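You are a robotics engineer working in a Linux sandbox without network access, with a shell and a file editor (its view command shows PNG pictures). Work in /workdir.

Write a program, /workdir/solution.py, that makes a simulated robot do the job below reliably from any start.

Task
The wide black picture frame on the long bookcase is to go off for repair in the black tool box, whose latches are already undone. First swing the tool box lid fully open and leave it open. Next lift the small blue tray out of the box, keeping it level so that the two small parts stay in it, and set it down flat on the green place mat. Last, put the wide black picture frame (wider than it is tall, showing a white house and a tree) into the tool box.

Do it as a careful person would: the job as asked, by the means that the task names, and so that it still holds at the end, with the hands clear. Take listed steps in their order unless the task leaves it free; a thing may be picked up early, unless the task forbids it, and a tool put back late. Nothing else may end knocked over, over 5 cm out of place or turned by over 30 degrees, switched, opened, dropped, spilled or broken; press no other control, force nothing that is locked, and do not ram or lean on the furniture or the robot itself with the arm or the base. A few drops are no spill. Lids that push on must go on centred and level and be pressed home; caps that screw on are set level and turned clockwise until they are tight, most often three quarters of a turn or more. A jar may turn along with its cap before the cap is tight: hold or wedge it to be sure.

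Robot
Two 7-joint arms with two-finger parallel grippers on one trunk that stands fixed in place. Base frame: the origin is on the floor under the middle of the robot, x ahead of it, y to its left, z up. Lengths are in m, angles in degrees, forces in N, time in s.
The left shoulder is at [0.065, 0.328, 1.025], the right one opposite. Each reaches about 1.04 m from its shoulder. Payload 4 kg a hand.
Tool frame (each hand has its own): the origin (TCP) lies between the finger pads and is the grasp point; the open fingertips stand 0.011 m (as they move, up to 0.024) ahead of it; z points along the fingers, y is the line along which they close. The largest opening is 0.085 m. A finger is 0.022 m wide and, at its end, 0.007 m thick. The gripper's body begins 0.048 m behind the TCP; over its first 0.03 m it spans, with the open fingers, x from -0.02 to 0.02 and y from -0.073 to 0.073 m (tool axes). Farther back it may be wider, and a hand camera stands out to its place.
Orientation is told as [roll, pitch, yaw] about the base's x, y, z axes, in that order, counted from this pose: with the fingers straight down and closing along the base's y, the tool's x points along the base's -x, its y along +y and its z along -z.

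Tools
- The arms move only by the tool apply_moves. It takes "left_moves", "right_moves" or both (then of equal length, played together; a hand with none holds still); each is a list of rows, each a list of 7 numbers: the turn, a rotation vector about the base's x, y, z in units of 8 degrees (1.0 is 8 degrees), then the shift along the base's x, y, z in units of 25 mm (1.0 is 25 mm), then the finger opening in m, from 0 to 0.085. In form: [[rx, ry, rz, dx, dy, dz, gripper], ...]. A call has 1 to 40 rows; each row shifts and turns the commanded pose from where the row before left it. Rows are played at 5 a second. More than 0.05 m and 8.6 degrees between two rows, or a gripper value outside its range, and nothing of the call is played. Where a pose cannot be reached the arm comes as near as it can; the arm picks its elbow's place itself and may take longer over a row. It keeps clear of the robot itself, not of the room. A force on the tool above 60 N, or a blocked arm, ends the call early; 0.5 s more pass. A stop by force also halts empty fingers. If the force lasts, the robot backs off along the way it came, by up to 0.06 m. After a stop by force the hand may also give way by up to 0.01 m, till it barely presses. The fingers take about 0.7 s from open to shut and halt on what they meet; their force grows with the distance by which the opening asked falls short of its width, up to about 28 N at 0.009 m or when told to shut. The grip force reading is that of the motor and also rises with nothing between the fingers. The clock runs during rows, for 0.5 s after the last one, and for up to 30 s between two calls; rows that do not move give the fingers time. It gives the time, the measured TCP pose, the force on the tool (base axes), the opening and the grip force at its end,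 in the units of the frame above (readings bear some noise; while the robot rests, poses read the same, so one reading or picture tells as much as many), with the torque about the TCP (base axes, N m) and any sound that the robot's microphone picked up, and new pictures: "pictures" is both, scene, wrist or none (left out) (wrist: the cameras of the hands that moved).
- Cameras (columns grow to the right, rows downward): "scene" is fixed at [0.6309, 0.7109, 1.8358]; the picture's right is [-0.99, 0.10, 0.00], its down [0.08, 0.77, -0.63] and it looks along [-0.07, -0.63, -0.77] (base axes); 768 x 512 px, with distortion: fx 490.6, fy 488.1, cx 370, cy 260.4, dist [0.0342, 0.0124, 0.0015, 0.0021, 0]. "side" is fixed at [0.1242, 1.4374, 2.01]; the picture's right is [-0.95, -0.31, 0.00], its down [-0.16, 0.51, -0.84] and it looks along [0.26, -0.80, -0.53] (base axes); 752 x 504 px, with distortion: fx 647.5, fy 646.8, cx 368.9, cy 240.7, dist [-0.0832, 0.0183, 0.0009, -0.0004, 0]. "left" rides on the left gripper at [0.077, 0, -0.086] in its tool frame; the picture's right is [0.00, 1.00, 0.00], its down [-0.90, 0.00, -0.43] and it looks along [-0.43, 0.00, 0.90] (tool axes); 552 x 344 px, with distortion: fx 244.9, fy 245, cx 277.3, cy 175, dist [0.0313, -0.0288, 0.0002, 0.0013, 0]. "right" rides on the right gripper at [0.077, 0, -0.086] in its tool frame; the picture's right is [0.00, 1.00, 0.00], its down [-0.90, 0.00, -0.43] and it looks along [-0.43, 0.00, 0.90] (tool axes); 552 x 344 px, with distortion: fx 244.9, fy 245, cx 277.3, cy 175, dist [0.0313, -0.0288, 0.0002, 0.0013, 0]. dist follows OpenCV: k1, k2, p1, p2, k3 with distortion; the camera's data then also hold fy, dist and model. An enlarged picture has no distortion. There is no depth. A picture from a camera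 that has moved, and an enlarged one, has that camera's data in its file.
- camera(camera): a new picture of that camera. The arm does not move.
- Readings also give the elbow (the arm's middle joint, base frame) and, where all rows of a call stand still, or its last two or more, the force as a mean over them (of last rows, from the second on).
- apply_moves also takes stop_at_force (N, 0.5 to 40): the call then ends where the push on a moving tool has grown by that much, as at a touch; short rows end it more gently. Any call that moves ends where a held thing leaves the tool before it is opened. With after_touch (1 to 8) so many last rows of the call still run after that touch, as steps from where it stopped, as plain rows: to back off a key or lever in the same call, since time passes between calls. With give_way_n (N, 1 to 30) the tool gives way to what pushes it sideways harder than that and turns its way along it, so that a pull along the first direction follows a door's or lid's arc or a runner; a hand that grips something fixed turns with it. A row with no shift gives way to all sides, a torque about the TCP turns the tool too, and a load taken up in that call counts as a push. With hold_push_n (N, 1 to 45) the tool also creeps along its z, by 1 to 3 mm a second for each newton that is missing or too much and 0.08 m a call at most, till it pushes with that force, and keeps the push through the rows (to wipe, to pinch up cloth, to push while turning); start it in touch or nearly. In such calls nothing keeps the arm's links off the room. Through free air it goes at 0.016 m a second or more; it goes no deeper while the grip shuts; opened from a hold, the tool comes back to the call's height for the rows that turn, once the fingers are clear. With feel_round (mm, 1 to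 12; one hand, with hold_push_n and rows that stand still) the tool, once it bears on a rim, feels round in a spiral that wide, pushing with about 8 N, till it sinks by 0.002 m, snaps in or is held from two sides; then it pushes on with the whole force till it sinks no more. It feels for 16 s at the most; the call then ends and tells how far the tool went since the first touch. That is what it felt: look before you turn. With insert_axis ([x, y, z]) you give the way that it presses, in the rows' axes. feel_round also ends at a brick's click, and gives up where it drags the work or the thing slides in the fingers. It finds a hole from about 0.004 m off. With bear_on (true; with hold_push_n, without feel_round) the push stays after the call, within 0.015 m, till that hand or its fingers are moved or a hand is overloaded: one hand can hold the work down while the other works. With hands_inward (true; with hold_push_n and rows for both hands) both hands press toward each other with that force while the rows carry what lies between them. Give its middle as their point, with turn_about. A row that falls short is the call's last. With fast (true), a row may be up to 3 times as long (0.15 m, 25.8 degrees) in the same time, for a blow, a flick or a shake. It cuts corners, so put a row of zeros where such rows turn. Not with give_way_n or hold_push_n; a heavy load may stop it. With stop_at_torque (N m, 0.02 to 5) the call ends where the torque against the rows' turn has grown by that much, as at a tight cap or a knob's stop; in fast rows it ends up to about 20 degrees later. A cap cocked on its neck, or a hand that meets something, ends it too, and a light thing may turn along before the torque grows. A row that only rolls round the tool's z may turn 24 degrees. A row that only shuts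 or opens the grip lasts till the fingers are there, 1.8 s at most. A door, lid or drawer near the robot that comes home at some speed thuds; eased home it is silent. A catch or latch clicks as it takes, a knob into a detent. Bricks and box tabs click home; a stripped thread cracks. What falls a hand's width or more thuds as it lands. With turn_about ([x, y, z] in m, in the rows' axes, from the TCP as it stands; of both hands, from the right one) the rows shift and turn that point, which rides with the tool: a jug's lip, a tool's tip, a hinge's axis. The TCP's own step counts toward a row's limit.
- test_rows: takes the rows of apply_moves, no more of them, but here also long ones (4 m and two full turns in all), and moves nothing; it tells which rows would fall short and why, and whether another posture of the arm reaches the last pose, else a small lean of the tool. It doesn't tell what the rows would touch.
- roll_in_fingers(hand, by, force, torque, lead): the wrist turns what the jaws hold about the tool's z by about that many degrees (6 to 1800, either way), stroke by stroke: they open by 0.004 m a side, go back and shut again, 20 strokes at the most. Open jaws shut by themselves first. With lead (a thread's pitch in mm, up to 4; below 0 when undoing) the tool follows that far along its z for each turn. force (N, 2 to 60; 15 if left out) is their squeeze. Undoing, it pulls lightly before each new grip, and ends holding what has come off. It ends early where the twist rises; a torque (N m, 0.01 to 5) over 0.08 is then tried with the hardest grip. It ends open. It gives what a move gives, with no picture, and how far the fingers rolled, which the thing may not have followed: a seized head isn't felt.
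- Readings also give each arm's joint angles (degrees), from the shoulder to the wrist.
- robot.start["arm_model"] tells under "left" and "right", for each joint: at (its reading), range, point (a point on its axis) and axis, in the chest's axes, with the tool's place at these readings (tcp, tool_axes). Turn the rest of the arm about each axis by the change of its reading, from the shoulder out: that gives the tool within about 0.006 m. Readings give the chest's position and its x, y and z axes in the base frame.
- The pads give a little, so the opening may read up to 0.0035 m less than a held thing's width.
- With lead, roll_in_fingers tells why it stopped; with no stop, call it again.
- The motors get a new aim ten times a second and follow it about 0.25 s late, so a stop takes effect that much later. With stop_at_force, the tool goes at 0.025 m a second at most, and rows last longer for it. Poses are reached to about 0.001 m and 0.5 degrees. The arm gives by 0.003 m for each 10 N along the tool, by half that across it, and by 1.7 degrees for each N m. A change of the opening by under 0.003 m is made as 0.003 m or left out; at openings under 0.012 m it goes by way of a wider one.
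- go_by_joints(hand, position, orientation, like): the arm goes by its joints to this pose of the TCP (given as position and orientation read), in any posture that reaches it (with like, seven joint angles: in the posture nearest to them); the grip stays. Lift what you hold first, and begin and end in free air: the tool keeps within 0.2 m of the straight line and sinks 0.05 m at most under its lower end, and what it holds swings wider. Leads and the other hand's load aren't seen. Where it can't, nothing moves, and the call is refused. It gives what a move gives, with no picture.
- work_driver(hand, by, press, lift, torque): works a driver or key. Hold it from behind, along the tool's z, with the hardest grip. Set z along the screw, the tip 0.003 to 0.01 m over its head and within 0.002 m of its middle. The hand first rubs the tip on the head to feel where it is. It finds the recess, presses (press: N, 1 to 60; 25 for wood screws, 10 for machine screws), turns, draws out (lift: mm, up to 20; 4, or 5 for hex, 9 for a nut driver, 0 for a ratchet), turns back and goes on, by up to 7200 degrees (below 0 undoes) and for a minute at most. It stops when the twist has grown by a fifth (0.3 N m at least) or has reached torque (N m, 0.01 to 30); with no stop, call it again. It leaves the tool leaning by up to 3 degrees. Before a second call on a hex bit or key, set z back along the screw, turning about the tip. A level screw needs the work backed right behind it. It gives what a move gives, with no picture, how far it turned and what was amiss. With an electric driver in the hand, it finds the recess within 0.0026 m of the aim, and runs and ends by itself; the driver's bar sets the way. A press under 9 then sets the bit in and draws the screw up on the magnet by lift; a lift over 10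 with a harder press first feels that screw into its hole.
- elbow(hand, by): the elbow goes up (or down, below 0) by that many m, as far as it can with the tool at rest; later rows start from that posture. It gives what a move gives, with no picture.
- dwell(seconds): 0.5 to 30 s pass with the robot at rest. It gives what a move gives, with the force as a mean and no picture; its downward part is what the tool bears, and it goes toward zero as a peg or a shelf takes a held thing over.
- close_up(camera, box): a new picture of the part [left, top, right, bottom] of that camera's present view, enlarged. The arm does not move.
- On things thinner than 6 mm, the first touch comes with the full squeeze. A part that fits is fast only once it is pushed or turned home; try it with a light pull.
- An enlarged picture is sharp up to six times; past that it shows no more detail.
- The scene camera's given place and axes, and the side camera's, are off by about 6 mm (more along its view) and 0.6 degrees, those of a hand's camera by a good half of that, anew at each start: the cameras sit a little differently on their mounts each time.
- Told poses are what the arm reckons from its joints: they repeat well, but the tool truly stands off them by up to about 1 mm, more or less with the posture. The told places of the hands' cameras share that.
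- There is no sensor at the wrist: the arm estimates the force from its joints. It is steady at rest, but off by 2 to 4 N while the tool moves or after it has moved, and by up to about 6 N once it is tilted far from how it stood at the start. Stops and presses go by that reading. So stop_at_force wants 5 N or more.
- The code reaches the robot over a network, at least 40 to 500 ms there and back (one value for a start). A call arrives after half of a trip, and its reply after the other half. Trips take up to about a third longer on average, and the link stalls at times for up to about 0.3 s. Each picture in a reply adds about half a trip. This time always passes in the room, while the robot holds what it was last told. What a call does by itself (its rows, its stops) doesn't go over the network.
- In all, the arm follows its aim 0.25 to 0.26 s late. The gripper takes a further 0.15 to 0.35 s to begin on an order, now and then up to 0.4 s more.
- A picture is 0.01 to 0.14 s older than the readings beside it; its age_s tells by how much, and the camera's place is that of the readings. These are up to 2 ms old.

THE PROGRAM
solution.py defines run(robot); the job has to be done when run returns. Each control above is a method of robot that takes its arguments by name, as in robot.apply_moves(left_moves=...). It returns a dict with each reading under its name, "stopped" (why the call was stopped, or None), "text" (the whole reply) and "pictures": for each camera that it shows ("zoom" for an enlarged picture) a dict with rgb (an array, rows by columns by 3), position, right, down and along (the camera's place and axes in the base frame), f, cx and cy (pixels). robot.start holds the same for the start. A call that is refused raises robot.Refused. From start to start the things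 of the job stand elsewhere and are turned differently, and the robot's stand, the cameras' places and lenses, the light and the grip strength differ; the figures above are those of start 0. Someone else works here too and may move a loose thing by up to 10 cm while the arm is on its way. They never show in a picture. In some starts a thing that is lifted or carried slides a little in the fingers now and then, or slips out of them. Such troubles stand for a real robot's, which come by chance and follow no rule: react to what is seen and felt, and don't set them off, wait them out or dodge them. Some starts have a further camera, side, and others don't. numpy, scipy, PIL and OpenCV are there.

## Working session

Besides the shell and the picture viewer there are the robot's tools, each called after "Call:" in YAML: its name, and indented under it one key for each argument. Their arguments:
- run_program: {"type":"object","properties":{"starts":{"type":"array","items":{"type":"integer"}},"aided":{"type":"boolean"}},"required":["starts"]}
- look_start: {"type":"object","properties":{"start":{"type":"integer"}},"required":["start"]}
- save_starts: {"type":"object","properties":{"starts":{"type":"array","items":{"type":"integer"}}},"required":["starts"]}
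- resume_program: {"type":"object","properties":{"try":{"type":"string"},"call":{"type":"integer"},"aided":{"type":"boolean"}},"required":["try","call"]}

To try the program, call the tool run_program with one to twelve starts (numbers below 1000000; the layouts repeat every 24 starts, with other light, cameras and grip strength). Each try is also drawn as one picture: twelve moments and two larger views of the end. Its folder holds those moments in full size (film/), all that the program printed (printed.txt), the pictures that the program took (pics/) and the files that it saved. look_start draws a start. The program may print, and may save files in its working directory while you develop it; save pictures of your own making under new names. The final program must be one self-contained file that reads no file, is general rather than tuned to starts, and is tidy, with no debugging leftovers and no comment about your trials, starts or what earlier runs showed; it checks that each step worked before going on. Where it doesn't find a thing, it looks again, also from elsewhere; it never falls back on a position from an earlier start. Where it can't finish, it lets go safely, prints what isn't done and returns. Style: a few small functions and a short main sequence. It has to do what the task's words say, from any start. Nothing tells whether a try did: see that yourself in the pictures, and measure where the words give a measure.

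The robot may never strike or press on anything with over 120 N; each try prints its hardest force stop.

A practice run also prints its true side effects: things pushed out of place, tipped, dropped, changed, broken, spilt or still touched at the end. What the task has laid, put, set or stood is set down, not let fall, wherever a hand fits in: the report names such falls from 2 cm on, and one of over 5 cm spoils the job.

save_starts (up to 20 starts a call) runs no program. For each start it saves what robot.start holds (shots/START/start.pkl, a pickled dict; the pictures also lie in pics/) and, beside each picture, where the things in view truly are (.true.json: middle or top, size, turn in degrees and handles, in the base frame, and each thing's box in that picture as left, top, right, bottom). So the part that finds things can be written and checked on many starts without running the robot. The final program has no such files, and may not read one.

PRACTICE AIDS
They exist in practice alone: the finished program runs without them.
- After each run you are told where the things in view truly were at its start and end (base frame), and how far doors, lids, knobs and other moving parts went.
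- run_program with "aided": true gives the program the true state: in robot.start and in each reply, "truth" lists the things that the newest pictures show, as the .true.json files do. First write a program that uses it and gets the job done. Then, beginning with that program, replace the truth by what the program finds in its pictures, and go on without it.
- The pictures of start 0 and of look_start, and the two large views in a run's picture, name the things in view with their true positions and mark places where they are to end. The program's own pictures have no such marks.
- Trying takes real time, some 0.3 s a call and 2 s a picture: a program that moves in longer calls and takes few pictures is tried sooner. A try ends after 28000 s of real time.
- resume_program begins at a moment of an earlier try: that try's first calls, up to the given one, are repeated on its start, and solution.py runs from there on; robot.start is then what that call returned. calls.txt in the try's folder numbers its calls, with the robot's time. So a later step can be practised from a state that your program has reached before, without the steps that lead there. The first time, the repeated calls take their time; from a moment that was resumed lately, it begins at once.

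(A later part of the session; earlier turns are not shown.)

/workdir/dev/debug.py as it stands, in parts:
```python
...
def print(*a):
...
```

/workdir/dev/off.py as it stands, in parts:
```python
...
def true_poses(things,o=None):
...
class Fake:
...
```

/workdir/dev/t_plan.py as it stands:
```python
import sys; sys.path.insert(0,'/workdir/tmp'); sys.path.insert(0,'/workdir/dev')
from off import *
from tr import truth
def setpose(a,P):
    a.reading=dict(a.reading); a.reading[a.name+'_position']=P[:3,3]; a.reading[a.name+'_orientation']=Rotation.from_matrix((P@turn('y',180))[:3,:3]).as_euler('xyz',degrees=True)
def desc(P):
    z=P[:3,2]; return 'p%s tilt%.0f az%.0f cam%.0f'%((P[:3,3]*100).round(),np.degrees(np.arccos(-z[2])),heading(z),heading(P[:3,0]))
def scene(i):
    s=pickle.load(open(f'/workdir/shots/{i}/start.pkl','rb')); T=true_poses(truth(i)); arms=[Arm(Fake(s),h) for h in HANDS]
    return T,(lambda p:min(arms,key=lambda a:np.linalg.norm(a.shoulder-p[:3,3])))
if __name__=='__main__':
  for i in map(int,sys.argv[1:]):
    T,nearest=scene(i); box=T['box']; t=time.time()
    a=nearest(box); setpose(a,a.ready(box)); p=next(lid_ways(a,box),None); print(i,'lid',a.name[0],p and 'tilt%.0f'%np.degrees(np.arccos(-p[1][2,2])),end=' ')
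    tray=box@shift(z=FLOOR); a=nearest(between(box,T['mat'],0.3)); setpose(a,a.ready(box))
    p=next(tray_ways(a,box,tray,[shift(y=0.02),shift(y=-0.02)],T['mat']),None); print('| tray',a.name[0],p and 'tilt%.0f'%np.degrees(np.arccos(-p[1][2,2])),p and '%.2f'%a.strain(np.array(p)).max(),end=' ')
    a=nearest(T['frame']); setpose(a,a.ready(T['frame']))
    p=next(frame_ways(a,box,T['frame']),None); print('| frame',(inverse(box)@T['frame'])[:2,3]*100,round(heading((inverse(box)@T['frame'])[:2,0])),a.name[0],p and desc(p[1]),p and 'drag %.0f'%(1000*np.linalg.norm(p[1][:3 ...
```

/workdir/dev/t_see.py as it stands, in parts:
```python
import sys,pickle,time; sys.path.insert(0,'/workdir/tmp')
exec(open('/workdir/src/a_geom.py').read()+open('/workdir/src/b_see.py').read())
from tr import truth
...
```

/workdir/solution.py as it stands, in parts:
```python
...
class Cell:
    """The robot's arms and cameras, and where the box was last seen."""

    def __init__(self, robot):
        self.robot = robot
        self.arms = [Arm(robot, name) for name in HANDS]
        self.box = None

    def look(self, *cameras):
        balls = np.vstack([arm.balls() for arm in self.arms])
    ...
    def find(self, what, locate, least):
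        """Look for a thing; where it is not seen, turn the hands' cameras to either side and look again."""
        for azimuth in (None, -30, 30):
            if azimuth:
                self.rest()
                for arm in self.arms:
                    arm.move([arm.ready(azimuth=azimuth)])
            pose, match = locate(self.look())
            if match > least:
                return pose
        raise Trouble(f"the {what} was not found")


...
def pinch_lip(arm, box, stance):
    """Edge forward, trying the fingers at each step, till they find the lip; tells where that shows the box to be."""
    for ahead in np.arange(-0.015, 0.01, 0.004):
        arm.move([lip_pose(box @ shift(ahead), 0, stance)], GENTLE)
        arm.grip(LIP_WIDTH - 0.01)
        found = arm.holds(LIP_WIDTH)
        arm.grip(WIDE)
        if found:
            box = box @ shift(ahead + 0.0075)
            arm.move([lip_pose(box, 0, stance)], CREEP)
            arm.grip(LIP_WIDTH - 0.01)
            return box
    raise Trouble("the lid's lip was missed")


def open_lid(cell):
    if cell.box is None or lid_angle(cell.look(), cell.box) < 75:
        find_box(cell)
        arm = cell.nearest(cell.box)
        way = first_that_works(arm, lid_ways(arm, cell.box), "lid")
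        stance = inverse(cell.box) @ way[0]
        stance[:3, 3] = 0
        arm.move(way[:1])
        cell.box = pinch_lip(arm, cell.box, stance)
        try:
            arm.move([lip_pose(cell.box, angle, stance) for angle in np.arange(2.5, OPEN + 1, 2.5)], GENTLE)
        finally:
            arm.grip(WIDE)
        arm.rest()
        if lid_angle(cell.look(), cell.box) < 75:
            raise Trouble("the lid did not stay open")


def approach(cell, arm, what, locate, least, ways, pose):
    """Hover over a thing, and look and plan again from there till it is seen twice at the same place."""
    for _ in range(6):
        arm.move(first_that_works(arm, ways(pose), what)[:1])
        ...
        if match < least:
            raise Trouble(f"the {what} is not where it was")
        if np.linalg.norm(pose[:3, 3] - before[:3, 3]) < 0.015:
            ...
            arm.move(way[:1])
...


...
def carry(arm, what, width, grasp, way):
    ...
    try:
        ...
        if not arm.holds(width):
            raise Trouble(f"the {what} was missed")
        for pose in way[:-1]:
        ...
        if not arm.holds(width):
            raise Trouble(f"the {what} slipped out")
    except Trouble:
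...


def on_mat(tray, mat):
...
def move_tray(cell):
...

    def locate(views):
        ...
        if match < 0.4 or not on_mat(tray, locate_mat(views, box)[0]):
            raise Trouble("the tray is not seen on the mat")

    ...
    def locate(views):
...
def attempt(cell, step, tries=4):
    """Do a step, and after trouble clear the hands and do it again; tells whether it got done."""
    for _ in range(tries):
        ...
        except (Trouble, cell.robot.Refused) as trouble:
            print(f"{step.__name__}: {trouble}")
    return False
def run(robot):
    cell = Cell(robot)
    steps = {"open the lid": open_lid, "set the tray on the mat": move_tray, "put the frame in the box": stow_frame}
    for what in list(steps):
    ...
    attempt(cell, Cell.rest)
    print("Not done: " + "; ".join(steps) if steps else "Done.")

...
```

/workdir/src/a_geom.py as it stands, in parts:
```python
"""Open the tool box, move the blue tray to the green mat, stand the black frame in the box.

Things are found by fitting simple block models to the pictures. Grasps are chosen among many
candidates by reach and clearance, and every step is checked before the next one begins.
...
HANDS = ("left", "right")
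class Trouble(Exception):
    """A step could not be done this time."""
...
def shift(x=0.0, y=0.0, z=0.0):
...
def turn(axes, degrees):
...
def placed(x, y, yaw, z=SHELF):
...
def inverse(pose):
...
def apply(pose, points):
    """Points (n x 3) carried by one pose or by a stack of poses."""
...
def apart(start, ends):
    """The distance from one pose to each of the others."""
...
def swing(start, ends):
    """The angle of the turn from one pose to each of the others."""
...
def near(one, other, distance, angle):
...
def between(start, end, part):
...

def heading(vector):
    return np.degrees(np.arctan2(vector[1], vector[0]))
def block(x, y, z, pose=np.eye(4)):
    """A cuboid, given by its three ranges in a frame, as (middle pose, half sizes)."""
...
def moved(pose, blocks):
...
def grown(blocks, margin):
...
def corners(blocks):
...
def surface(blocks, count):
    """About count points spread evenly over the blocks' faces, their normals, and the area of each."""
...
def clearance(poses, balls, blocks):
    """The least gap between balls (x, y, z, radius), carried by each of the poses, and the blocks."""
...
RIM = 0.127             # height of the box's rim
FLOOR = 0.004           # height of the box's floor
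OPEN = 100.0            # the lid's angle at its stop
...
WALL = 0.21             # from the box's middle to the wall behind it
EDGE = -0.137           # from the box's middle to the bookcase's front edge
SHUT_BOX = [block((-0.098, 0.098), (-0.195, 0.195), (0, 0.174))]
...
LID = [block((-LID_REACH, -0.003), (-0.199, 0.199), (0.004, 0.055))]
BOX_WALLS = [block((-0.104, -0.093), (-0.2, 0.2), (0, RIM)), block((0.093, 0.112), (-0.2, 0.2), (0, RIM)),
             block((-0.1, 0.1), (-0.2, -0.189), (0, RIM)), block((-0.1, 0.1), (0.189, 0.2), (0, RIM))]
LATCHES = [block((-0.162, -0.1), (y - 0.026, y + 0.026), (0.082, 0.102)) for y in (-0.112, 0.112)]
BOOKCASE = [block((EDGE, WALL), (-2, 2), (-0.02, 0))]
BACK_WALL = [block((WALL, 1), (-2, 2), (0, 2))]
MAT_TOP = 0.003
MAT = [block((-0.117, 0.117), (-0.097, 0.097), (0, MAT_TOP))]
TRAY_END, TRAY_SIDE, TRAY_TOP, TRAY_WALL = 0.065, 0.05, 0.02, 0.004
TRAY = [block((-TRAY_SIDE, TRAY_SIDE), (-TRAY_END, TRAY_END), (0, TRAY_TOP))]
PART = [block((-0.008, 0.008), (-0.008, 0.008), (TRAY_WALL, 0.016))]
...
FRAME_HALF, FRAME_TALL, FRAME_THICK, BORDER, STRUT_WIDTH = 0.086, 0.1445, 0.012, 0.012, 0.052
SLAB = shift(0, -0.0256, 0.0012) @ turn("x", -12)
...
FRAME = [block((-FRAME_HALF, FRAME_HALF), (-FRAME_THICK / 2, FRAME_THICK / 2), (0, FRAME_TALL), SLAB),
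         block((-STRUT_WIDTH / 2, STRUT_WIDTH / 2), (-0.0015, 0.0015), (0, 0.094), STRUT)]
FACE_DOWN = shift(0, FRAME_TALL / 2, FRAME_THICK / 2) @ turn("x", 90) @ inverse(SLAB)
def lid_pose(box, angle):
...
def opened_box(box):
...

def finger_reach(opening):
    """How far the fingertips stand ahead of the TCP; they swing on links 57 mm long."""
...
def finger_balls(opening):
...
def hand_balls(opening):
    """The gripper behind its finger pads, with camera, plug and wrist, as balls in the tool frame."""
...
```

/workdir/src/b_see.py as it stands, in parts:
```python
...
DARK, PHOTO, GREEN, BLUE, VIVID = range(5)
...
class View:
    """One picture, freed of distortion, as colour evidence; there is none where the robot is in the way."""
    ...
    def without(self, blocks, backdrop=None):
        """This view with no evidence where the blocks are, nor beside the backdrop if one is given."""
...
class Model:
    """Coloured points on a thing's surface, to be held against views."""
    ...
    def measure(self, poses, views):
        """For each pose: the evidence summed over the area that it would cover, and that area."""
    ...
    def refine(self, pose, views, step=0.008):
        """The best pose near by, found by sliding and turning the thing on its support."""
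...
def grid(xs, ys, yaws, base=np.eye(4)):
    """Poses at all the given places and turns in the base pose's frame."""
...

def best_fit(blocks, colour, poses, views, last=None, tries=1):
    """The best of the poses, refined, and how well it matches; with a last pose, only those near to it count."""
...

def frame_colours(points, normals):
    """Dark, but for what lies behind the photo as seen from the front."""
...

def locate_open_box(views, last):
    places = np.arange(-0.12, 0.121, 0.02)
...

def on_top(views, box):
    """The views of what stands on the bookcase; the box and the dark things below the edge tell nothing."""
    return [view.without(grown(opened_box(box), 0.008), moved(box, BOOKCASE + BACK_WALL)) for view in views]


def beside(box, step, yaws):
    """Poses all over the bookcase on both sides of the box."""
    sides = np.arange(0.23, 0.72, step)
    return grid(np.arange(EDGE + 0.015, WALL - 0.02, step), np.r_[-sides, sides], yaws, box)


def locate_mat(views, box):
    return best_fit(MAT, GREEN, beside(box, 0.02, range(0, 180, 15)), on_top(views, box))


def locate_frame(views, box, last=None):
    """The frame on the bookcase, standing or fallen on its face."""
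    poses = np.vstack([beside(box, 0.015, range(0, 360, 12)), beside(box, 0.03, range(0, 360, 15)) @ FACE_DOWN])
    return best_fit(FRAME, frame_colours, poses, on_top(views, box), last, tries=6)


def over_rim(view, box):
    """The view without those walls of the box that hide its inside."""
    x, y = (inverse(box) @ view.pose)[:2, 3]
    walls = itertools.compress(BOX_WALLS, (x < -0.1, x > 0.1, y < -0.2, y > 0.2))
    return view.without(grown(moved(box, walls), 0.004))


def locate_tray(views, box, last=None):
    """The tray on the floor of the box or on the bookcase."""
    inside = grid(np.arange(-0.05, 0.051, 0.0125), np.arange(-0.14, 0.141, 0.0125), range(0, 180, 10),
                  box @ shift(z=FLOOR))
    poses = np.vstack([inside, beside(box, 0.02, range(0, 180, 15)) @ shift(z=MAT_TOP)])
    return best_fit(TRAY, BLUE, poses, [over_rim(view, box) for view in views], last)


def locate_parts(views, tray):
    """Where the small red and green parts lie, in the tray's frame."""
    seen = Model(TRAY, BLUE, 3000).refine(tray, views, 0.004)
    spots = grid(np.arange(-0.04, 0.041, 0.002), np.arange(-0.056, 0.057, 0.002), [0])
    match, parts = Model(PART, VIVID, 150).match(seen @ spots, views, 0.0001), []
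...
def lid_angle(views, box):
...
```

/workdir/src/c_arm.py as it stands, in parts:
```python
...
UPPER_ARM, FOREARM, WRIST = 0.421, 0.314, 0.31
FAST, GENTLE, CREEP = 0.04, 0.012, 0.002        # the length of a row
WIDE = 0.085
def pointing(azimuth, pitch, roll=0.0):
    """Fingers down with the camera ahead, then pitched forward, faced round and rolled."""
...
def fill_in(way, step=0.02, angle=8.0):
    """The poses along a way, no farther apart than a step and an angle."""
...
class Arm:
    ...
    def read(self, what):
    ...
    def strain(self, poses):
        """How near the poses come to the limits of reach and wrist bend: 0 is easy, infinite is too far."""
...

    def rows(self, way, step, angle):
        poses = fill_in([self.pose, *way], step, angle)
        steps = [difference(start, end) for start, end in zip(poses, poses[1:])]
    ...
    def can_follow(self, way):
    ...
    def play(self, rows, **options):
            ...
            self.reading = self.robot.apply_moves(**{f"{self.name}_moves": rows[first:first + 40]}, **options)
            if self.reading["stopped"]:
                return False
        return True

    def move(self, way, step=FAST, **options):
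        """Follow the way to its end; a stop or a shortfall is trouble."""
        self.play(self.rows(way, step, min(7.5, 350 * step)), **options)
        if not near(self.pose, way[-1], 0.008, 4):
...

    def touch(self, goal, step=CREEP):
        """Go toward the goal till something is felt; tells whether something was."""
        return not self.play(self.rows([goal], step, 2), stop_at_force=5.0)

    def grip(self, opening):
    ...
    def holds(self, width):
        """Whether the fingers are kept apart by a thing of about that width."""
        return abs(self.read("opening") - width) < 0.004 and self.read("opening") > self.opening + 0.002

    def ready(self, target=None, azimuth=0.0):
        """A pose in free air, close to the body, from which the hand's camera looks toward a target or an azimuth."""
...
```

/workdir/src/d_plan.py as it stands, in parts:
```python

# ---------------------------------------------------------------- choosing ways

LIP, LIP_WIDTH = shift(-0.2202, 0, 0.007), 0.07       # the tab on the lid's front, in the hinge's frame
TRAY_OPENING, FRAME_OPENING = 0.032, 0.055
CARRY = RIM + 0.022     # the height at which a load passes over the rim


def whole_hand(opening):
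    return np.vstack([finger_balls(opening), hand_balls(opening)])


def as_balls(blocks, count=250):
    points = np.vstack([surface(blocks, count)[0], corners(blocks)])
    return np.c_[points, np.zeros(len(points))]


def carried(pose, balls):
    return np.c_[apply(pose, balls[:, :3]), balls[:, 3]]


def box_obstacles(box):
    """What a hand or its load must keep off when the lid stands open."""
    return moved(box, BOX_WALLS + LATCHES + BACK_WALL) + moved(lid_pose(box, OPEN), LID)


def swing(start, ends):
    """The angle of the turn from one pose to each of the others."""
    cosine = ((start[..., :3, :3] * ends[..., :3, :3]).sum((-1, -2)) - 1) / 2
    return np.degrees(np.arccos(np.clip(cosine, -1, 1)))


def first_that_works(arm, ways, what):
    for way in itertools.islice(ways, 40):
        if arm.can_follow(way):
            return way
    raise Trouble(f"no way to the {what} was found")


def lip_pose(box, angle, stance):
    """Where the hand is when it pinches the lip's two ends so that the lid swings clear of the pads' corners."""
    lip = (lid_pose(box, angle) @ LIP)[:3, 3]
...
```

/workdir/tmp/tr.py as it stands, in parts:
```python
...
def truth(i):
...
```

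View /workdir/tmp/i7.png

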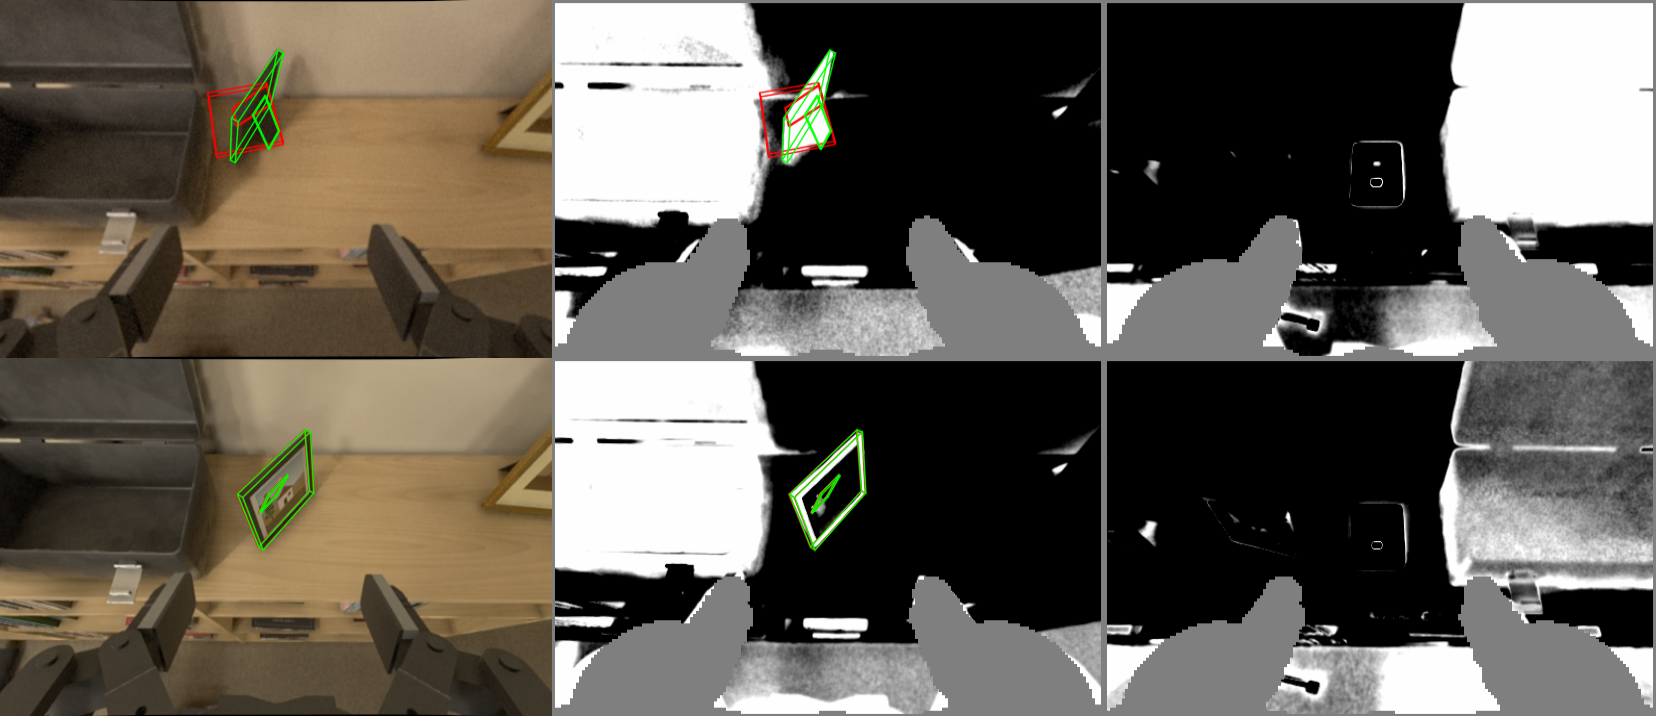

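```bash
cd /workdir && python3 - <<'E'
def sub(p,a,b):
    s=open(p).read(); assert a in s,(p,a); open(p,'w').write(s.replace(a,b))
def cut(p,a,b,new):
    s=open(p).read(); i=s.index(a); j=s.index(b,i) if b else len(s); open(p,'w').write(s[:i]+new+s[j:])
B='src/b_see.py'
cut(B,'def best_fit','def frame_colours','''def best_fit(blocks, colour, views, *groups, tries=1):
    """Refine the most promising poses of each group; gives the best one and how well it matches."""
    coarse, fine, found = Model(blocks, colour, 250), Model(blocks, colour, 5000), []
    for poses in groups:
        support, extent = coarse.measure(poses, views)
        promise = support + 0.5 * extent        # a partial overlap counts for a start
        for _ in range(tries):
            rough = poses[promise.argmax()]
            pose = fine.refine(rough, views)
            found.append(pose if apart(pose, poses).min() < 0.03 else rough)
            promise[(apart(rough, poses) < 0.04) & (swing(rough, poses) < 32)] = -np.inf
    pose = found[fine.measure(np.array(found), views)[0].argmax()]
    return pose, fine.match(pose, views, 0.01)[0]


''')
cut(B,'def locate_open_box','def locate_parts','''def on_top(views, box):
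    """The views of what stands on the bookcase; the box and the dark things below the edge tell nothing."""
    return [view.without(grown(opened_box(box), 0.008), moved(box, BOOKCASE + BACK_WALL)) for view in views]


def over_rim(views, box):
    """The views without those walls of the box that hide its inside."""
    def front_walls(x, y):
        return grown(moved(box, itertools.compress(BOX_WALLS, (x < -0.1, x > 0.1, y < -0.2, y > 0.2))), 0.004)
    return [view.without(front_walls(*(inverse(box) @ view.pose)[:2, 3])) for view in views]


def beside(box, step, yaws):
    """Poses all over the bookcase on both sides of the box."""
    sides = np.arange(0.23, 0.72, step)
    return grid(np.arange(EDGE + 0.015, WALL - 0.02, step), np.r_[-sides, sides], yaws, box)


def locate_mat(views, box):
    return best_fit(MAT, GREEN, on_top(views, box), beside(box, 0.02, range(0, 180, 15)))


def locate_tray(views, box):
    """The tray on the floor of the box or on the bookcase."""
    inside = grid(np.arange(-0.05, 0.051, 0.0125), np.arange(-0.14, 0.141, 0.0125), range(0, 180, 10), box)
    outside = beside(box, 0.025, range(0, 180, 15))
    return best_fit(TRAY, BLUE, over_rim(views, box), inside @ shift(z=FLOOR), outside @ shift(z=MAT_TOP))


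def locate_frame(views, box):
    """The frame on the bookcase, standing or fallen on its face."""
    views = on_top(views, box)
    pose, match = best_fit(FRAME, frame_colours, views, beside(box, 0.015, range(0, 360, 12)),
                           beside(box, 0.03, range(0, 180, 15)) @ FACE_DOWN, tries=5)
    if not upright(pose):       # then only the strut, where it shows beside the slab, tells top from bottom
        both = np.array([pose, pose @ inverse(FACE_DOWN) @ turn("z", 180) @ FACE_DOWN])
        views = [view.without(grown(moved(pose, FRAME[:1]), 0.005)) for view in views]
        pose = both[Model(FRAME[1:], DARK, 1000).measure(both, views)[0].argmax()]
    return pose, match


''')
sub('src/a_geom.py','''def heading(''','''def upright(pose):
    return pose[2, 2] > 0.9


def heading(''')
open('src/d_plan.py','w').write('''

# ---------------------------------------------------------------- choosing ways

LIP, LIP_WIDTH = shift(-0.218, 0, 0.007), 0.07      # the tab on the lid's front, in the hinge's frame
CARRY = RIM + 0.025                                 # how high a load is lifted to pass over the rim

# held is the tool's pose in the thing's frame. Each entry is a pair of such poses, one in which the open
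# fingers come astride the thing and one in which they shut; it lets the hand come at a slant, at a cost.
Grasp = collections.namedtuple("Grasp", "opening width held entries costs")
Plan = collections.namedtuple("Plan", "opening width way")


def whole_hand(opening):
    return np.vstack([finger_balls(opening), hand_balls(opening)])


def as_balls(blocks):
    points = np.vstack([surface(blocks, 300)[0], corners(blocks)])
    return np.c_[points, np.zeros(len(points))]


def box_obstacles(box):
    """What a hand or its load must keep off when the lid stands open."""
    return moved(box, BOX_WALLS + LATCHES + BACK_WALL) + moved(lid_pose(box, OPEN), LID)


def narrowness(poses, balls, obstacles, least=0.005):
    """The cost of coming near the obstacles; it is infinite where the gap is less than the least."""
    gaps = clearance(poses, balls, obstacles)
    return np.where(gaps > least, 0.008 / np.maximum(gaps, least), np.inf)


def cheapest_first(options):
    return (option[1:] for option in sorted(options, key=lambda option: option[0]) if option[0] < np.inf)


def first_that_works(arm, plans, what):
    for plan in itertools.islice(plans, 40):
        if arm.can_follow(plan.way):
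            return plan
    raise Trouble(f"no way to the {what} was found")


def lip_pose(box, angle, stance):
    """Where the hand is when it pinches the lip's two ends so that the lid swings clear of the pads' corners."""
    lip = (lid_pose(box, angle) @ LIP)[:3, 3]
    below_middle = 0.0052 + 0.009 * stance[2, 2]
    pivot = shift(-below_middle * np.sign(stance[2, 0]), 0, finger_reach(LIP_WIDTH) - 0.0036 - 0.0005 * stance[2, 2])
    return placed(*lip[:2], heading(box[:2, 0]), lip[2]) @ stance @ inverse(pivot)


def lid_plans(arm, box):
    """Ways to come to the lip and swing it, the easiest first. The lip pivots, so the hand keeps its stance."""
    obstacles, options = moved(box, grown(SHUT_BOX, 0.005) + LATCHES + BOOKCASE), []
    for pitch, roll in itertools.product((90, 83, 76, 68, 60, 52), (0, 180)):
        arc = [lip_pose(box, angle, pointing(0, pitch, roll)) for angle in np.linspace(0, OPEN, 5)]
        way = [shift(*-0.03 * box[:3, 0]) @ shift(z=0.025) @ arc[0], *arc, arc[-1] @ shift(z=-0.055)]
        if clearance(fill_in([arm.pose, way[0]]), whole_hand(WIDE), obstacles).min() > 0.005:
            options.append((arm.strain(np.array(way)).max() + (90 - pitch) / 40 + swing(arm.pose, way[0]) / 180, way))
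    return (Plan(WIDE, LIP_WIDTH, way) for way, in cheapest_first(options))


def lift_spots(box, pose, load, obstacles):
    """Poses just off the ground near a thing, where it is well over the bookcase and has the lid behind it."""
    centre = shift(*apply(pose, load[:, :3]).mean(0)) @ turn("z", heading(box[:2, 0]))
    spots = grid(np.arange(-0.175, 0.076, 0.025), np.arange(-0.12, 0.121, 0.04), (0, -20, 20), centre)
    spots = shift(z=0.012) @ spots @ inverse(centre) @ pose
    depths = apply(inverse(box) @ spots, load[:, :3])[..., 0]
    return spots[(depths.mean(1) > -0.04) & (depths.max(1) < 0.1) & (clearance(spots, load, obstacles) > 0.004)]


def carry_plans(arm, box, blocks, pose, grasps, goals, goal_costs, obstacles):
    """Ways (hover, astride, shut, raised, lifted, over the goal, at the goal) to carry a thing, the best first."""
    load, up = as_balls(blocks), shift(z=CARRY)
    raised = lift_spots(box, pose, load, obstacles)
    lifted = shift(z=CARRY - 0.012) @ shift(*-0.015 * box[:3, 0]) @ raised
    options = []
    for grasp in grasps if len(raised) else []:
        hand, entries = whole_hand(grasp.opening), pose @ grasp.entries
        entry_costs = grasp.costs + (arm.strain(entries) + narrowness(entries, hand, obstacles)).max(1)
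        if entry_costs.min() == np.inf:
            continue
        lift_costs = (narrowness(raised @ grasp.held, hand, obstacles) + arm.strain(lifted @ grasp.held)
                      + apart(pose, raised) / 0.06 + swing(pose, raised) / 40)
        costs = (entry_costs.min() + lift_costs.min() + swing(arm.pose, pose @ grasp.held) / 120
                 + goal_costs + swing(pose, goals) / 160
                 + narrowness(goals @ grasp.held, hand, obstacles) + arm.strain(up @ goals @ grasp.held))
        entry, spot = entries[entry_costs.argmin()], lift_costs.argmin()
        options += [(costs[n], grasp, entry, np.array([raised[spot], lifted[spot], up @ goals[n], goals[n]]))
                    for n in np.argsort(costs)[:4]]
    least = min(0.003, clearance(pose, load, obstacles) - 0.003)
    for grasp, entry, stations in cheapest_first(options):
        hand = whole_hand(grasp.opening)
        for hover in (entry[0] @ shift(z=-0.09), shift(z=0.1) @ entry[0]):
            way = [hover, *entry, *stations @ grasp.held]
            if (arm.strain(fill_in(way)).max() < np.inf
                    and clearance(fill_in([arm.pose, hover]), hand, moved(pose, blocks)).min() > 0.008
                    and clearance(fill_in([arm.pose, *way]), hand, obstacles).min() > 0.004
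                    and clearance(fill_in([pose, *stations]), load, obstacles).min() > least):
                yield Plan(grasp.opening, grasp.width, way)
                break


def leaning(opening, width, held, cost, most):
    """A grasp in which the hand may come leaning along its closing line; it rights itself as it lifts."""
    slants = np.arange(-most, most + 1, 7)
    picks = np.array([held @ shift(z=-abs(slant) / 3600) @ turn("x", slant) for slant in slants])
    return Grasp(opening, width, held, np.stack([picks, picks], axis=1), cost + abs(slants) / 5)


def tray_grasps(parts, opening=0.032):
    """Pinches of the tray's wall that keep clear of the parts in it."""
    walls = [(yaw, TRAY_END - 0.002) for yaw in (0, 180)] + [(yaw, TRAY_SIDE - 0.002) for yaw in (90, 270)]
    fingers = np.vstack([finger_balls(opening), finger_balls(opening / 3)])
    parts = [one for part in parts for one in moved(part, PART)]
    for (yaw, wall), along, facing, pitch in itertools.product(walls, np.arange(-0.03, 0.031, 0.01),
                                                               (0, 180), range(-10, 36, 5)):
        height = TRAY_WALL + 0.002 + 0.024 * np.cos(np.radians(pitch)) + 0.011 * abs(np.sin(np.radians(pitch)))
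        held = turn("z", yaw) @ shift(along, wall, height) @ pointing(facing, pitch)
        if clearance(held, fingers, parts) > 0.004:
            yield leaning(opening, TRAY_WALL, held, abs(along) / 0.03 + abs(pitch) / 60, most=14)


def tray_plans(arm, box, tray, parts, mat):
    """Ways to a place well inside the mat; the hand keeps off whatever stands past the mat."""
    goals = grid((-0.02, 0, 0.02), (-0.015, 0, 0.015), range(0, 360, 15), mat @ shift(z=MAT_TOP))
    goals = goals[on_mat(goals, mat, margin=0.012)]
    sides = apply(inverse(box) @ mat, corners(MAT))[:, 1]
    past = (sides.max() + 0.01, 2) if sides.mean() > 0 else (-2, sides.min() - 0.01)
    obstacles = box_obstacles(box) + [block((EDGE, WALL), past, (0, 0.14), box)]
    return carry_plans(arm, box, TRAY, tray, tray_grasps(parts), goals, apart(mat, goals) / 0.06, obstacles)


def edge_grasps(opening=0.055):
    """Pinches of the standing frame's top edge; a hand that comes at a slant first tips the frame toward itself."""
    tips = np.arange(-32, 33, 8)
    feet = [shift(y=-0.026 if tip > 0 else 0.03) for tip in tips]
    tipped = np.array([foot @ turn("x", tip) @ inverse(foot) for foot, tip in zip(feet, tips)])
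    for along, slant, facing in itertools.product((0, 0.025, -0.025, 0.05, -0.05), range(-60, 61, 15), (0, 180)):
        depth = min(0.02, 0.036 * np.cos(np.radians(slant)) - 0.02 * abs(np.sin(np.radians(slant))))
        held = SLAB @ shift(along, 0, FRAME_TALL - depth) @ turn("y", slant) @ pointing(facing, 0)
        entries = np.stack([tipped @ held] * 2, axis=1)
        entries[:, 0, :3, 3] = held[:3, 3]
        if clearance(held, hand_balls(2 * FRAME_THICK), FRAME) > 0.004:
            yield Grasp(opening, FRAME_THICK, held, entries, (along / 0.045) ** 2 + (slant / 60) ** 2 + (tips / 14) ** 2)


def strut_grasps(opening=0.075):
    """Pinches across the strut of the frame that lies on its face."""
    for facing, pitch in itertools.product((90, 270), range(-40, 41, 5)):
        held = inverse(FACE_DOWN) @ shift(0, 0.036, FRAME_THICK + 0.026) @ pointing(facing, pitch)
        yield leaning(opening, STRUT_WIDTH, held, abs(pitch) / 60, most=21)


def frame_plans(arm, box, frame):
    """Ways to a place on the floor of the box, with the frame standing or lying as it does now."""
    posture, grasps = (np.eye(4), edge_grasps()) if upright(frame) else (FACE_DOWN, strut_grasps())
    goals = grid((-0.025, 0, 0.025), np.arange(-0.12, 0.121, 0.03), range(0, 360, 10), box @ shift(z=FLOOR)) @ posture
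    costs = 2 * narrowness(goals, as_balls(FRAME), moved(box, BOX_WALLS), least=0.016)
    return carry_plans(arm, box, FRAME, frame, grasps, goals[costs < np.inf], costs[costs < np.inf], box_obstacles(box))
''')
sub('src/a_geom.py','''def finger_reach''','''def on_mat(tray, mat, margin=0.0):
    return (np.abs(apply(inverse(mat) @ tray, corners(TRAY))[..., :2]) < MAT[0][1][:2] - margin).all((-1, -2))


def finger_reach''')
open('dev/t_plan.py','w').write('''import sys; sys.path.insert(0,'/workdir/tmp'); sys.path.insert(0,'/workdir/dev')
from off import *
from tr import truth
def setpose(a,P):
    a.reading=dict(a.reading); a.reading[a.name+'_position']=P[:3,3]; a.reading[a.name+'_orientation']=Rotation.from_matrix((P@turn('y',180))[:3,:3]).as_euler('xyz',degrees=True)
def desc(P):
    z=P[:3,2]; return 'p%s t%.0f az%.0f'%((P[:3,3]*100).round().astype(int),np.degrees(np.arccos(-z[2])),heading(z))
def scene(i):
    s=pickle.load(open(f'/workdir/shots/{i}/start.pkl','rb')); T=true_poses(truth(i)); arms=[Arm(Fake(s),h) for h in HANDS]
    return T,(lambda p:min(arms,key=lambda a:np.linalg.norm(a.shoulder-p[:3,3])))
def first(g):
    p=next(g,None); return p and p.way
if __name__=='__main__':
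  for i in map(int,sys.argv[1:]):
    T,nearest=scene(i); box=T['box']; t=time.time()
    a=nearest(box); setpose(a,a.ready(box)); p=first(lid_plans(a,box)); print(i,'lid',a.name[0],p and 't%.0f'%np.degrees(np.arccos(-p[1][2,2])),end=' ')
    tray=box@shift(z=FLOOR); a=nearest(between(box,T['mat'],0.3)); setpose(a,a.ready(box))
    p=first(tray_plans(a,box,tray,[shift(y=0.02),shift(y=-0.02)],T['mat'])); print('| tray',p and 't%.0f'%np.degrees(np.arccos(-p[1][2,2])),p and '%.2f sl%.0f'%(a.strain(np.array(p)).max(),1000*apart(p[2],p[3])),end=' ')
    a=nearest(T['frame']); setpose(a,a.ready(T['frame']))
    p=first(frame_plans(a,box,T['frame'])); print('| frame',((inverse(box)@T['frame'])[:2,3]*100).round(),round(heading((inverse(box)@T['frame'])[:2,0])),p and desc(p[1]),p and 'drag%.0f sl%.0f'%(1000*apart(p[1],p[2]),1000*apart(p[2],p[3])),'->',p and desc(p[-1]),p and '%.2f'%a.strain(np.array(p)).max(),'%.1fs'%(time.time()-t))
''')
E
cat > src/e_steps.py <<'E'


# ---------------------------------------------------------------- the job

class Cell:
    """The robot's arms and cameras, and where the box was last seen."""

    def __init__(self, robot):
        self.robot = robot
        self.arms = [Arm(robot, name) for name in HANDS]
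        self.box = None

    def look(self, *cameras):
        balls = np.vstack([arm.balls() for arm in self.arms])
        return [View(self.robot.camera(camera=name)["pictures"][name], balls)
                for name in cameras or self.robot.start["pictures"]]

    def nearest(self, pose):
        return min(self.arms, key=lambda arm: apart(pose, shift(*arm.shoulder)))

    def rest(self):
        for arm in self.arms:
            arm.rest()

    def find(self, what, locate, least):
        """Look for a thing; where it is not seen, turn the hands' cameras to either side and look again."""
        for azimuth in (None, -30, 30):
            if azimuth:
                self.rest()
                for arm in self.arms:
                    arm.move([arm.ready(azimuth=azimuth)])
            pose, match = locate(self.look())
            if match > least:
                return pose
        raise Trouble(f"the {what} was not found")

    def stands_open(self):
        """Whether the lid is seen open; if so, and the box has been shifted, note its new place."""
        views = self.look()
        seen = Model(opened_box(np.eye(4)), DARK, 8000).refine(self.box, views, 0.016)
        if lid_angle(views, seen) < 75:
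            return False
        if apart(self.box, seen) > 0.018:
            self.box = seen
        return True


def straddle_lip(arm, box, stance):
    """Lower the open fingers past the lip's ends, farther to one side if a finger lands on it."""
    for sideways in (0, 0.009, -0.009):
        guess = box @ shift(y=sideways)
        goal = lip_pose(guess, 0, stance)
        arm.move([shift(z=0.025) @ goal], GENTLE)
        arm.touch(goal, force=8.0)
        if arm.pose[2, 3] < goal[2, 3] + 0.004:
            return guess
    raise Trouble("the fingers did not get past the lid's lip")


def pinch_lip(arm, box, stance):
    """Try the fingers step by step to find the lip's front edge, then pinch it; tells where the box truly is."""
    def finds_lip(guess):
        arm.grip(WIDE)
        arm.move([lip_pose(guess, 0, stance)], GENTLE)
        arm.grip(LIP_WIDTH - 0.01)
        return arm.holds(LIP_WIDTH)

    on_lip = finds_lip(box)
    for _ in range(5):
        if arm.holds(LIP_WIDTH):        # the hand has given way toward the lip's middle
            box = box @ shift(y=(inverse(box) @ arm.pose)[1, 3])
        box = box @ shift(-0.004 if on_lip else 0.004)
        if finds_lip(box) != on_lip:
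            box = box @ shift(0.0115 if on_lip else 0.0075)
            if finds_lip(box):
                return box
    raise Trouble("the lid's lip was missed")


def open_lid(cell):
    if cell.box is not None and cell.stands_open():
        return
    box = cell.find("tool box", locate_box, 0.5)
    arm = cell.nearest(box)
    arm.move([arm.ready(box)])
    model = Model(SHUT_BOX, DARK, 20000)
    cell.box = model.refine(box, cell.look(*HANDS))
    hover = first_that_works(arm, lid_plans(arm, cell.box), "lid").way[0]
    stance = inverse(cell.box) @ hover
    stance[:3, 3] = 0
    arm.move([hover])
    try:
        cell.box = pinch_lip(arm, straddle_lip(arm, cell.box, stance), stance)
        arm.move([lip_pose(cell.box, angle, stance) for angle in np.arange(2.5, OPEN + 1, 2.5)], GENTLE)
    finally:
        arm.grip(WIDE)
    arm.rest()
    if not cell.stands_open():
        raise Trouble("the lid did not stay open")


def confirm(what, model, views, pose, leeway):
    """The thing's pose as the views have it, if it still is about where it was."""
    seen = model.refine(pose, views, leeway / 4)
    if model.match(seen, views)[0] < 0.15 or not near(seen, pose, leeway, 600 * leeway):
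        raise Trouble(f"the {what} is not where it was")
    return seen


def approach(cell, arm, what, model, sift, plans, pose):
    """Hover over a thing, plan again with what is seen from there, and come astride it; gives the plan."""
    def hover():
        plan = first_that_works(arm, plans(pose), what)
        arm.opening = plan.opening
        arm.move(plan.way[:1])
        return plan

    hover()
    pose = confirm(what, model, sift(cell.look(), cell.box), pose, 0.03)
    plan = hover()
    arm.move(plan.way[1:2], GENTLE, stop_at_force=12.0)
    confirm(what, model, sift(cell.look(arm.name), cell.box), pose, 0.015)
    arm.move(plan.way[2:3], CREEP)
    return plan


def set_down(arm, goal):
    """Lower the load till it bears; tells whether that was near the goal. The load may have slid a little."""
    arm.touch(shift(z=0.03) @ goal, GENTLE)
    height = np.inf
    while height - 0.004 > arm.pose[2, 3] > goal[2, 3] + 0.004:
        height = arm.pose[2, 3]
        arm.touch(shift(z=-0.008) @ goal)
    return apart(goal, arm.pose) < 0.035


def carry(arm, what, plan):
    """Shut the fingers, follow the plan's way and let go at its end; after trouble the load is put back."""
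    way = plan.way[2:]
    arm.grip(0.0)
    try:
        if not arm.holds(plan.width):
            raise Trouble(f"the {what} was missed")
        arm.move(way[1:-1], BRISK)
        if not set_down(arm, way[-1]):
            raise Trouble(f"the {what} met something on its way down")
        if not arm.holds(plan.width):
            raise Trouble(f"the {what} slipped out")
    except Trouble:
        if arm.holds(plan.width):
            come = fill_in(way)
            arm.play(arm.rows([*come[apart(arm.pose, come).argmin():0:-1], shift(z=0.03) @ way[0]], GENTLE))
            set_down(arm, way[0])
        raise
    finally:
        arm.grip(plan.opening)


def move_tray(cell):
    open_lid(cell)
    mat = cell.find("mat", lambda views: locate_mat(views, cell.box), 0.25)
    arm = cell.nearest(between(cell.box, mat, 0.3))
    arm.move([arm.ready(cell.box)])
    tray = cell.find("tray", lambda views: locate_tray(views, cell.box), 0.3)
    if not on_mat(tray, mat):
        def plans(pose):
            parts = locate_parts(over_rim(cell.look(arm.name), cell.box), pose)
            return tray_plans(arm, cell.box, pose, parts, mat)

        carry(arm, "tray", approach(cell, arm, "tray", Model(TRAY, BLUE, 3000), over_rim, plans, tray))
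        arm.rest()
        views = cell.look()
        tray, match = locate_tray(views, cell.box)
        if match < 0.3 or not on_mat(tray, locate_mat(views, cell.box)[0]):
            raise Trouble("the tray is not seen on the mat")
    arm.move([arm.ready(tray)])
    if len(locate_parts(cell.look(arm.name), tray)) < 2:
        print("Not done: one of the two small parts is not seen in the tray")


def stow_frame(cell):
    def plans(pose):
        return frame_plans(arm, cell.box, pose)

    open_lid(cell)
    frame = cell.find("frame", lambda views: locate_frame(views, cell.box), 0.15)
    arm = cell.nearest(frame)
    arm.move([arm.ready(frame)])
    carry(arm, "frame", approach(cell, arm, "frame", Model(FRAME, frame_colours, 5000), on_top, plans, frame))


def attempt(cell, step, tries=5):
    """Do a step, and after trouble clear the hands and do it again; tells whether it got done."""
    for _ in range(tries):
        try:
            cell.rest()
            step(cell)
            return True
        except (Trouble, cell.robot.Refused) as trouble:
            print(f"{step.__name__}: {trouble}")
    return False


def run(robot):
    cell = Cell(robot)
    steps = {"open the lid": open_lid, "set the tray on the mat": move_tray, "put the frame in the box": stow_frame}
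    for what in list(steps):
        if not attempt(cell, steps[what]):
            break
        del steps[what]
    attempt(cell, Cell.rest)
    print("Not done: " + "; ".join(steps) if steps else "Done.")
E
python3 - <<'E'
def sub(p,a,b):
    s=open(p).read(); assert a in s,(p,a); open(p,'w').write(s.replace(a,b))
C='/workdir/src/c_arm.py'
sub(C,'FAST, GENTLE, CREEP = 0.04, 0.012, 0.002        # the length of a row','FAST, BRISK, GENTLE, CREEP = 0.04, 0.018, 0.012, 0.002      # the length of a row')
sub(C,'''    def rows(self, way, step, angle):
        poses = fill_in([self.pose, *way], step, angle)''','''    def rows(self, way, step, angle=None):
        poses = fill_in([self.pose, *way], step, angle or min(7.5, 350 * step))''')
sub(C,'self.rows(way, step, min(7.5, 350 * step))','self.rows(way, step)')
sub(C,'''    def touch(self, goal, step=CREEP):
        """Go toward the goal till something is felt; tells whether something was."""
        return not self.play(self.rows([goal], step, 2), stop_at_force=5.0)''','''    def touch(self, goal, step=CREEP, force=5.0):
        """Go toward the goal till something is felt."""
        self.play(self.rows([goal], step, 2), stop_at_force=force)''')
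sub(C,'''            if self.reading["stopped"]:
                return False
        return True
''','''            if self.reading["stopped"]:
                break
''')
sub(C,'- width) < 0.004','- width) < 0.006')
E
python3 dev/t_plan.py $(seq 0 23) | sed 's/  */ /g'
```

```text
0 lid l t90 | tray t15 0.58 sl12 | frame [ -5. -38.] 37 p[ 63 -37 106] t46 az25 drag0 sl28 -> p[ 68 -5 107] t46 az58 0.03 1.5s
1 lid l t90 | tray t15 0.58 sl12 | frame [ -2. -33.] 71 p[ 66 -32 106] t46 az59 drag0 sl12 -> p[ 68 -5 107] t46 az58 0.03 1.6s
2 lid l t90 | tray t15 0.58 sl12 | frame [ 5. -40.] -24 p[ 73 -39 106] t46 az-36 drag0 sl51 -> p[ 68 -5 107] t46 az58 0.03 1.4s
3 lid l t90 | tray t10 0.26 sl12 | frame [ -2. -29.] 146 p[ 61 -28 106] t46 az-22 drag0 sl12 -> p[ 63 -2 107] t46 az72 0.04 1.6s
4 lid l t90 | tray t15 0.58 sl12 | frame [ 4. -40.] -28 p[ 72 -39 106] t46 az-40 drag0 sl28 -> p[ 68 -5 107] t46 az58 0.03 1.4s
5 lid l t90 | tray t20 0.33 sl12 | frame [ -0. -38.] -134 p[ 68 -38 107] t61 az53 drag0 sl12 -> p[ 68 -2 108] t61 az77 0.12 1.6s
6 lid l t90 | tray t10 0.27 sl12 | frame [ 4. -46.] -144 p[ 67 -45 106] t46 az48 drag0 sl28 -> p[ 63 -2 107] t46 az72 0.04 1.5s
7 lid l t90 | tray t10 0.36 sl12 | frame [ -9. -40.] 102 p[ 54 -39 105] t32 az82 drag0 sl51 -> p[ 63 -2 106] t32 az60 0.27 1.7s
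8 lid l t90 | tray t30 0.18 sl12 | frame [ 2. -31.] 138 p[ 74 -26 107] t61 az-35 drag0 sl28 -> p[ 73 3 108] t61 az67 0.23 1.5s
9 lid l t90 | tray t10 0.17 sl12 | frame [ 11. -45.] 94 p[ 74 -39 106] t46 az-74 drag0 sl51 -> p[ 63 0 107] t46 az72 0.71 1.9s
10 lid l t90 | tray t15 0.44 sl12 | frame [ -2. -36.] -61 p[ 66 -30 107] t61 az-68 drag0 sl12 -> p[ 68 3 108] t61 az73 0.08 1.7s
11 lid l t90 | tray t10 0.16 sl12 | frame [ 12. -35.] 152 p[ 75 -29 106] t46 az-16 drag0 sl126 -> p[ 63 0 107] t46 az72 0.05 1.6s
12 lid l t90 | tray t20 0.44 sl12 | frame [ 14. -38.] 107 p[ 82 -37 107] t62 az-62 drag20 sl82 -> p[ 68 -2 108] t61 az77 0.37 1.7s
13 lid l t90 | tray t10 0.27 sl12 | frame [ 10. -31.] 156 p[ 73 -30 106] t46 az-12 drag0 sl101 -> p[ 63 -2 107] t46 az72 0.04 1.6s
14 lid l t90 | tray t15 0.58 sl12 | frame [ 0. -34.] -177 p[ 68 -34 106] t46 az15 drag0 sl12 -> p[ 68 -5 107] t46 az72 0.36 1.4s
15 lid l t90 | tray t10 0.17 sl12 | frame [ -5. -40.] 164 p[ 58 -34 106] t46 az-4 drag0 sl28 -> p[ 63 0 107] t46 az72 0.05 1.6s
16 lid l t90 | tray t15 0.58 sl12 | frame [ 12. -30.] 122 p[ 80 -29 106] t48 az-39 drag19 sl85 -> p[ 68 -5 107] t46 az72 0.37 1.6s
17 lid l t90 | tray t10 0.17 sl12 | frame [ -7. -38.] 131 p[ 56 -32 106] t46 az-37 drag0 sl51 -> p[ 63 0 107] t46 az72 0.05 1.6s
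18 lid l t90 | tray t10 0.26 sl12 | frame [ 4. -34.] -40 p[ 67 -33 106] t46 az-52 drag0 sl28 -> p[ 63 -2 107] t46 az68 0.00 2.1s
19 lid l t90 | tray t15 0.44 sl12 | frame [ -4. -31.] -15 p[ 64 -25 106] t46 az-27 drag0 sl28 -> p[ 68 0 107] t46 az58 0.08 1.7s
20 lid r t52 | tray t10 0.72 sl12 | frame [ 5. -46.] -2 p[ 19 -83 105] t19 az-85 drag0 sl51 -> p[ 49 -47 106] t19 az7 0.00 1.9s
21 lid l t90 | tray t10 0.17 sl12 | frame [ 11. -41.] 105 p[ 74 -35 106] t46 az-63 drag0 sl76 -> p[ 63 0 107] t46 az72 0.19 2.3s
22 lid l t90 | tray t15 0.33 sl12 | frame [ 8. -44.] -14 p[ 76 -38 106] t46 az-26 drag0 sl76 -> p[ 68 0 107] t46 az58 0.08 1.4s
23 lid l t90 | tray t15 0.44 sl12 | frame [ 5. -47.] -63 p[ 73 -41 107] t61 az-70 drag0 sl12 -> p[ 68 3 108] t61 az73 0.33 1.7s
```

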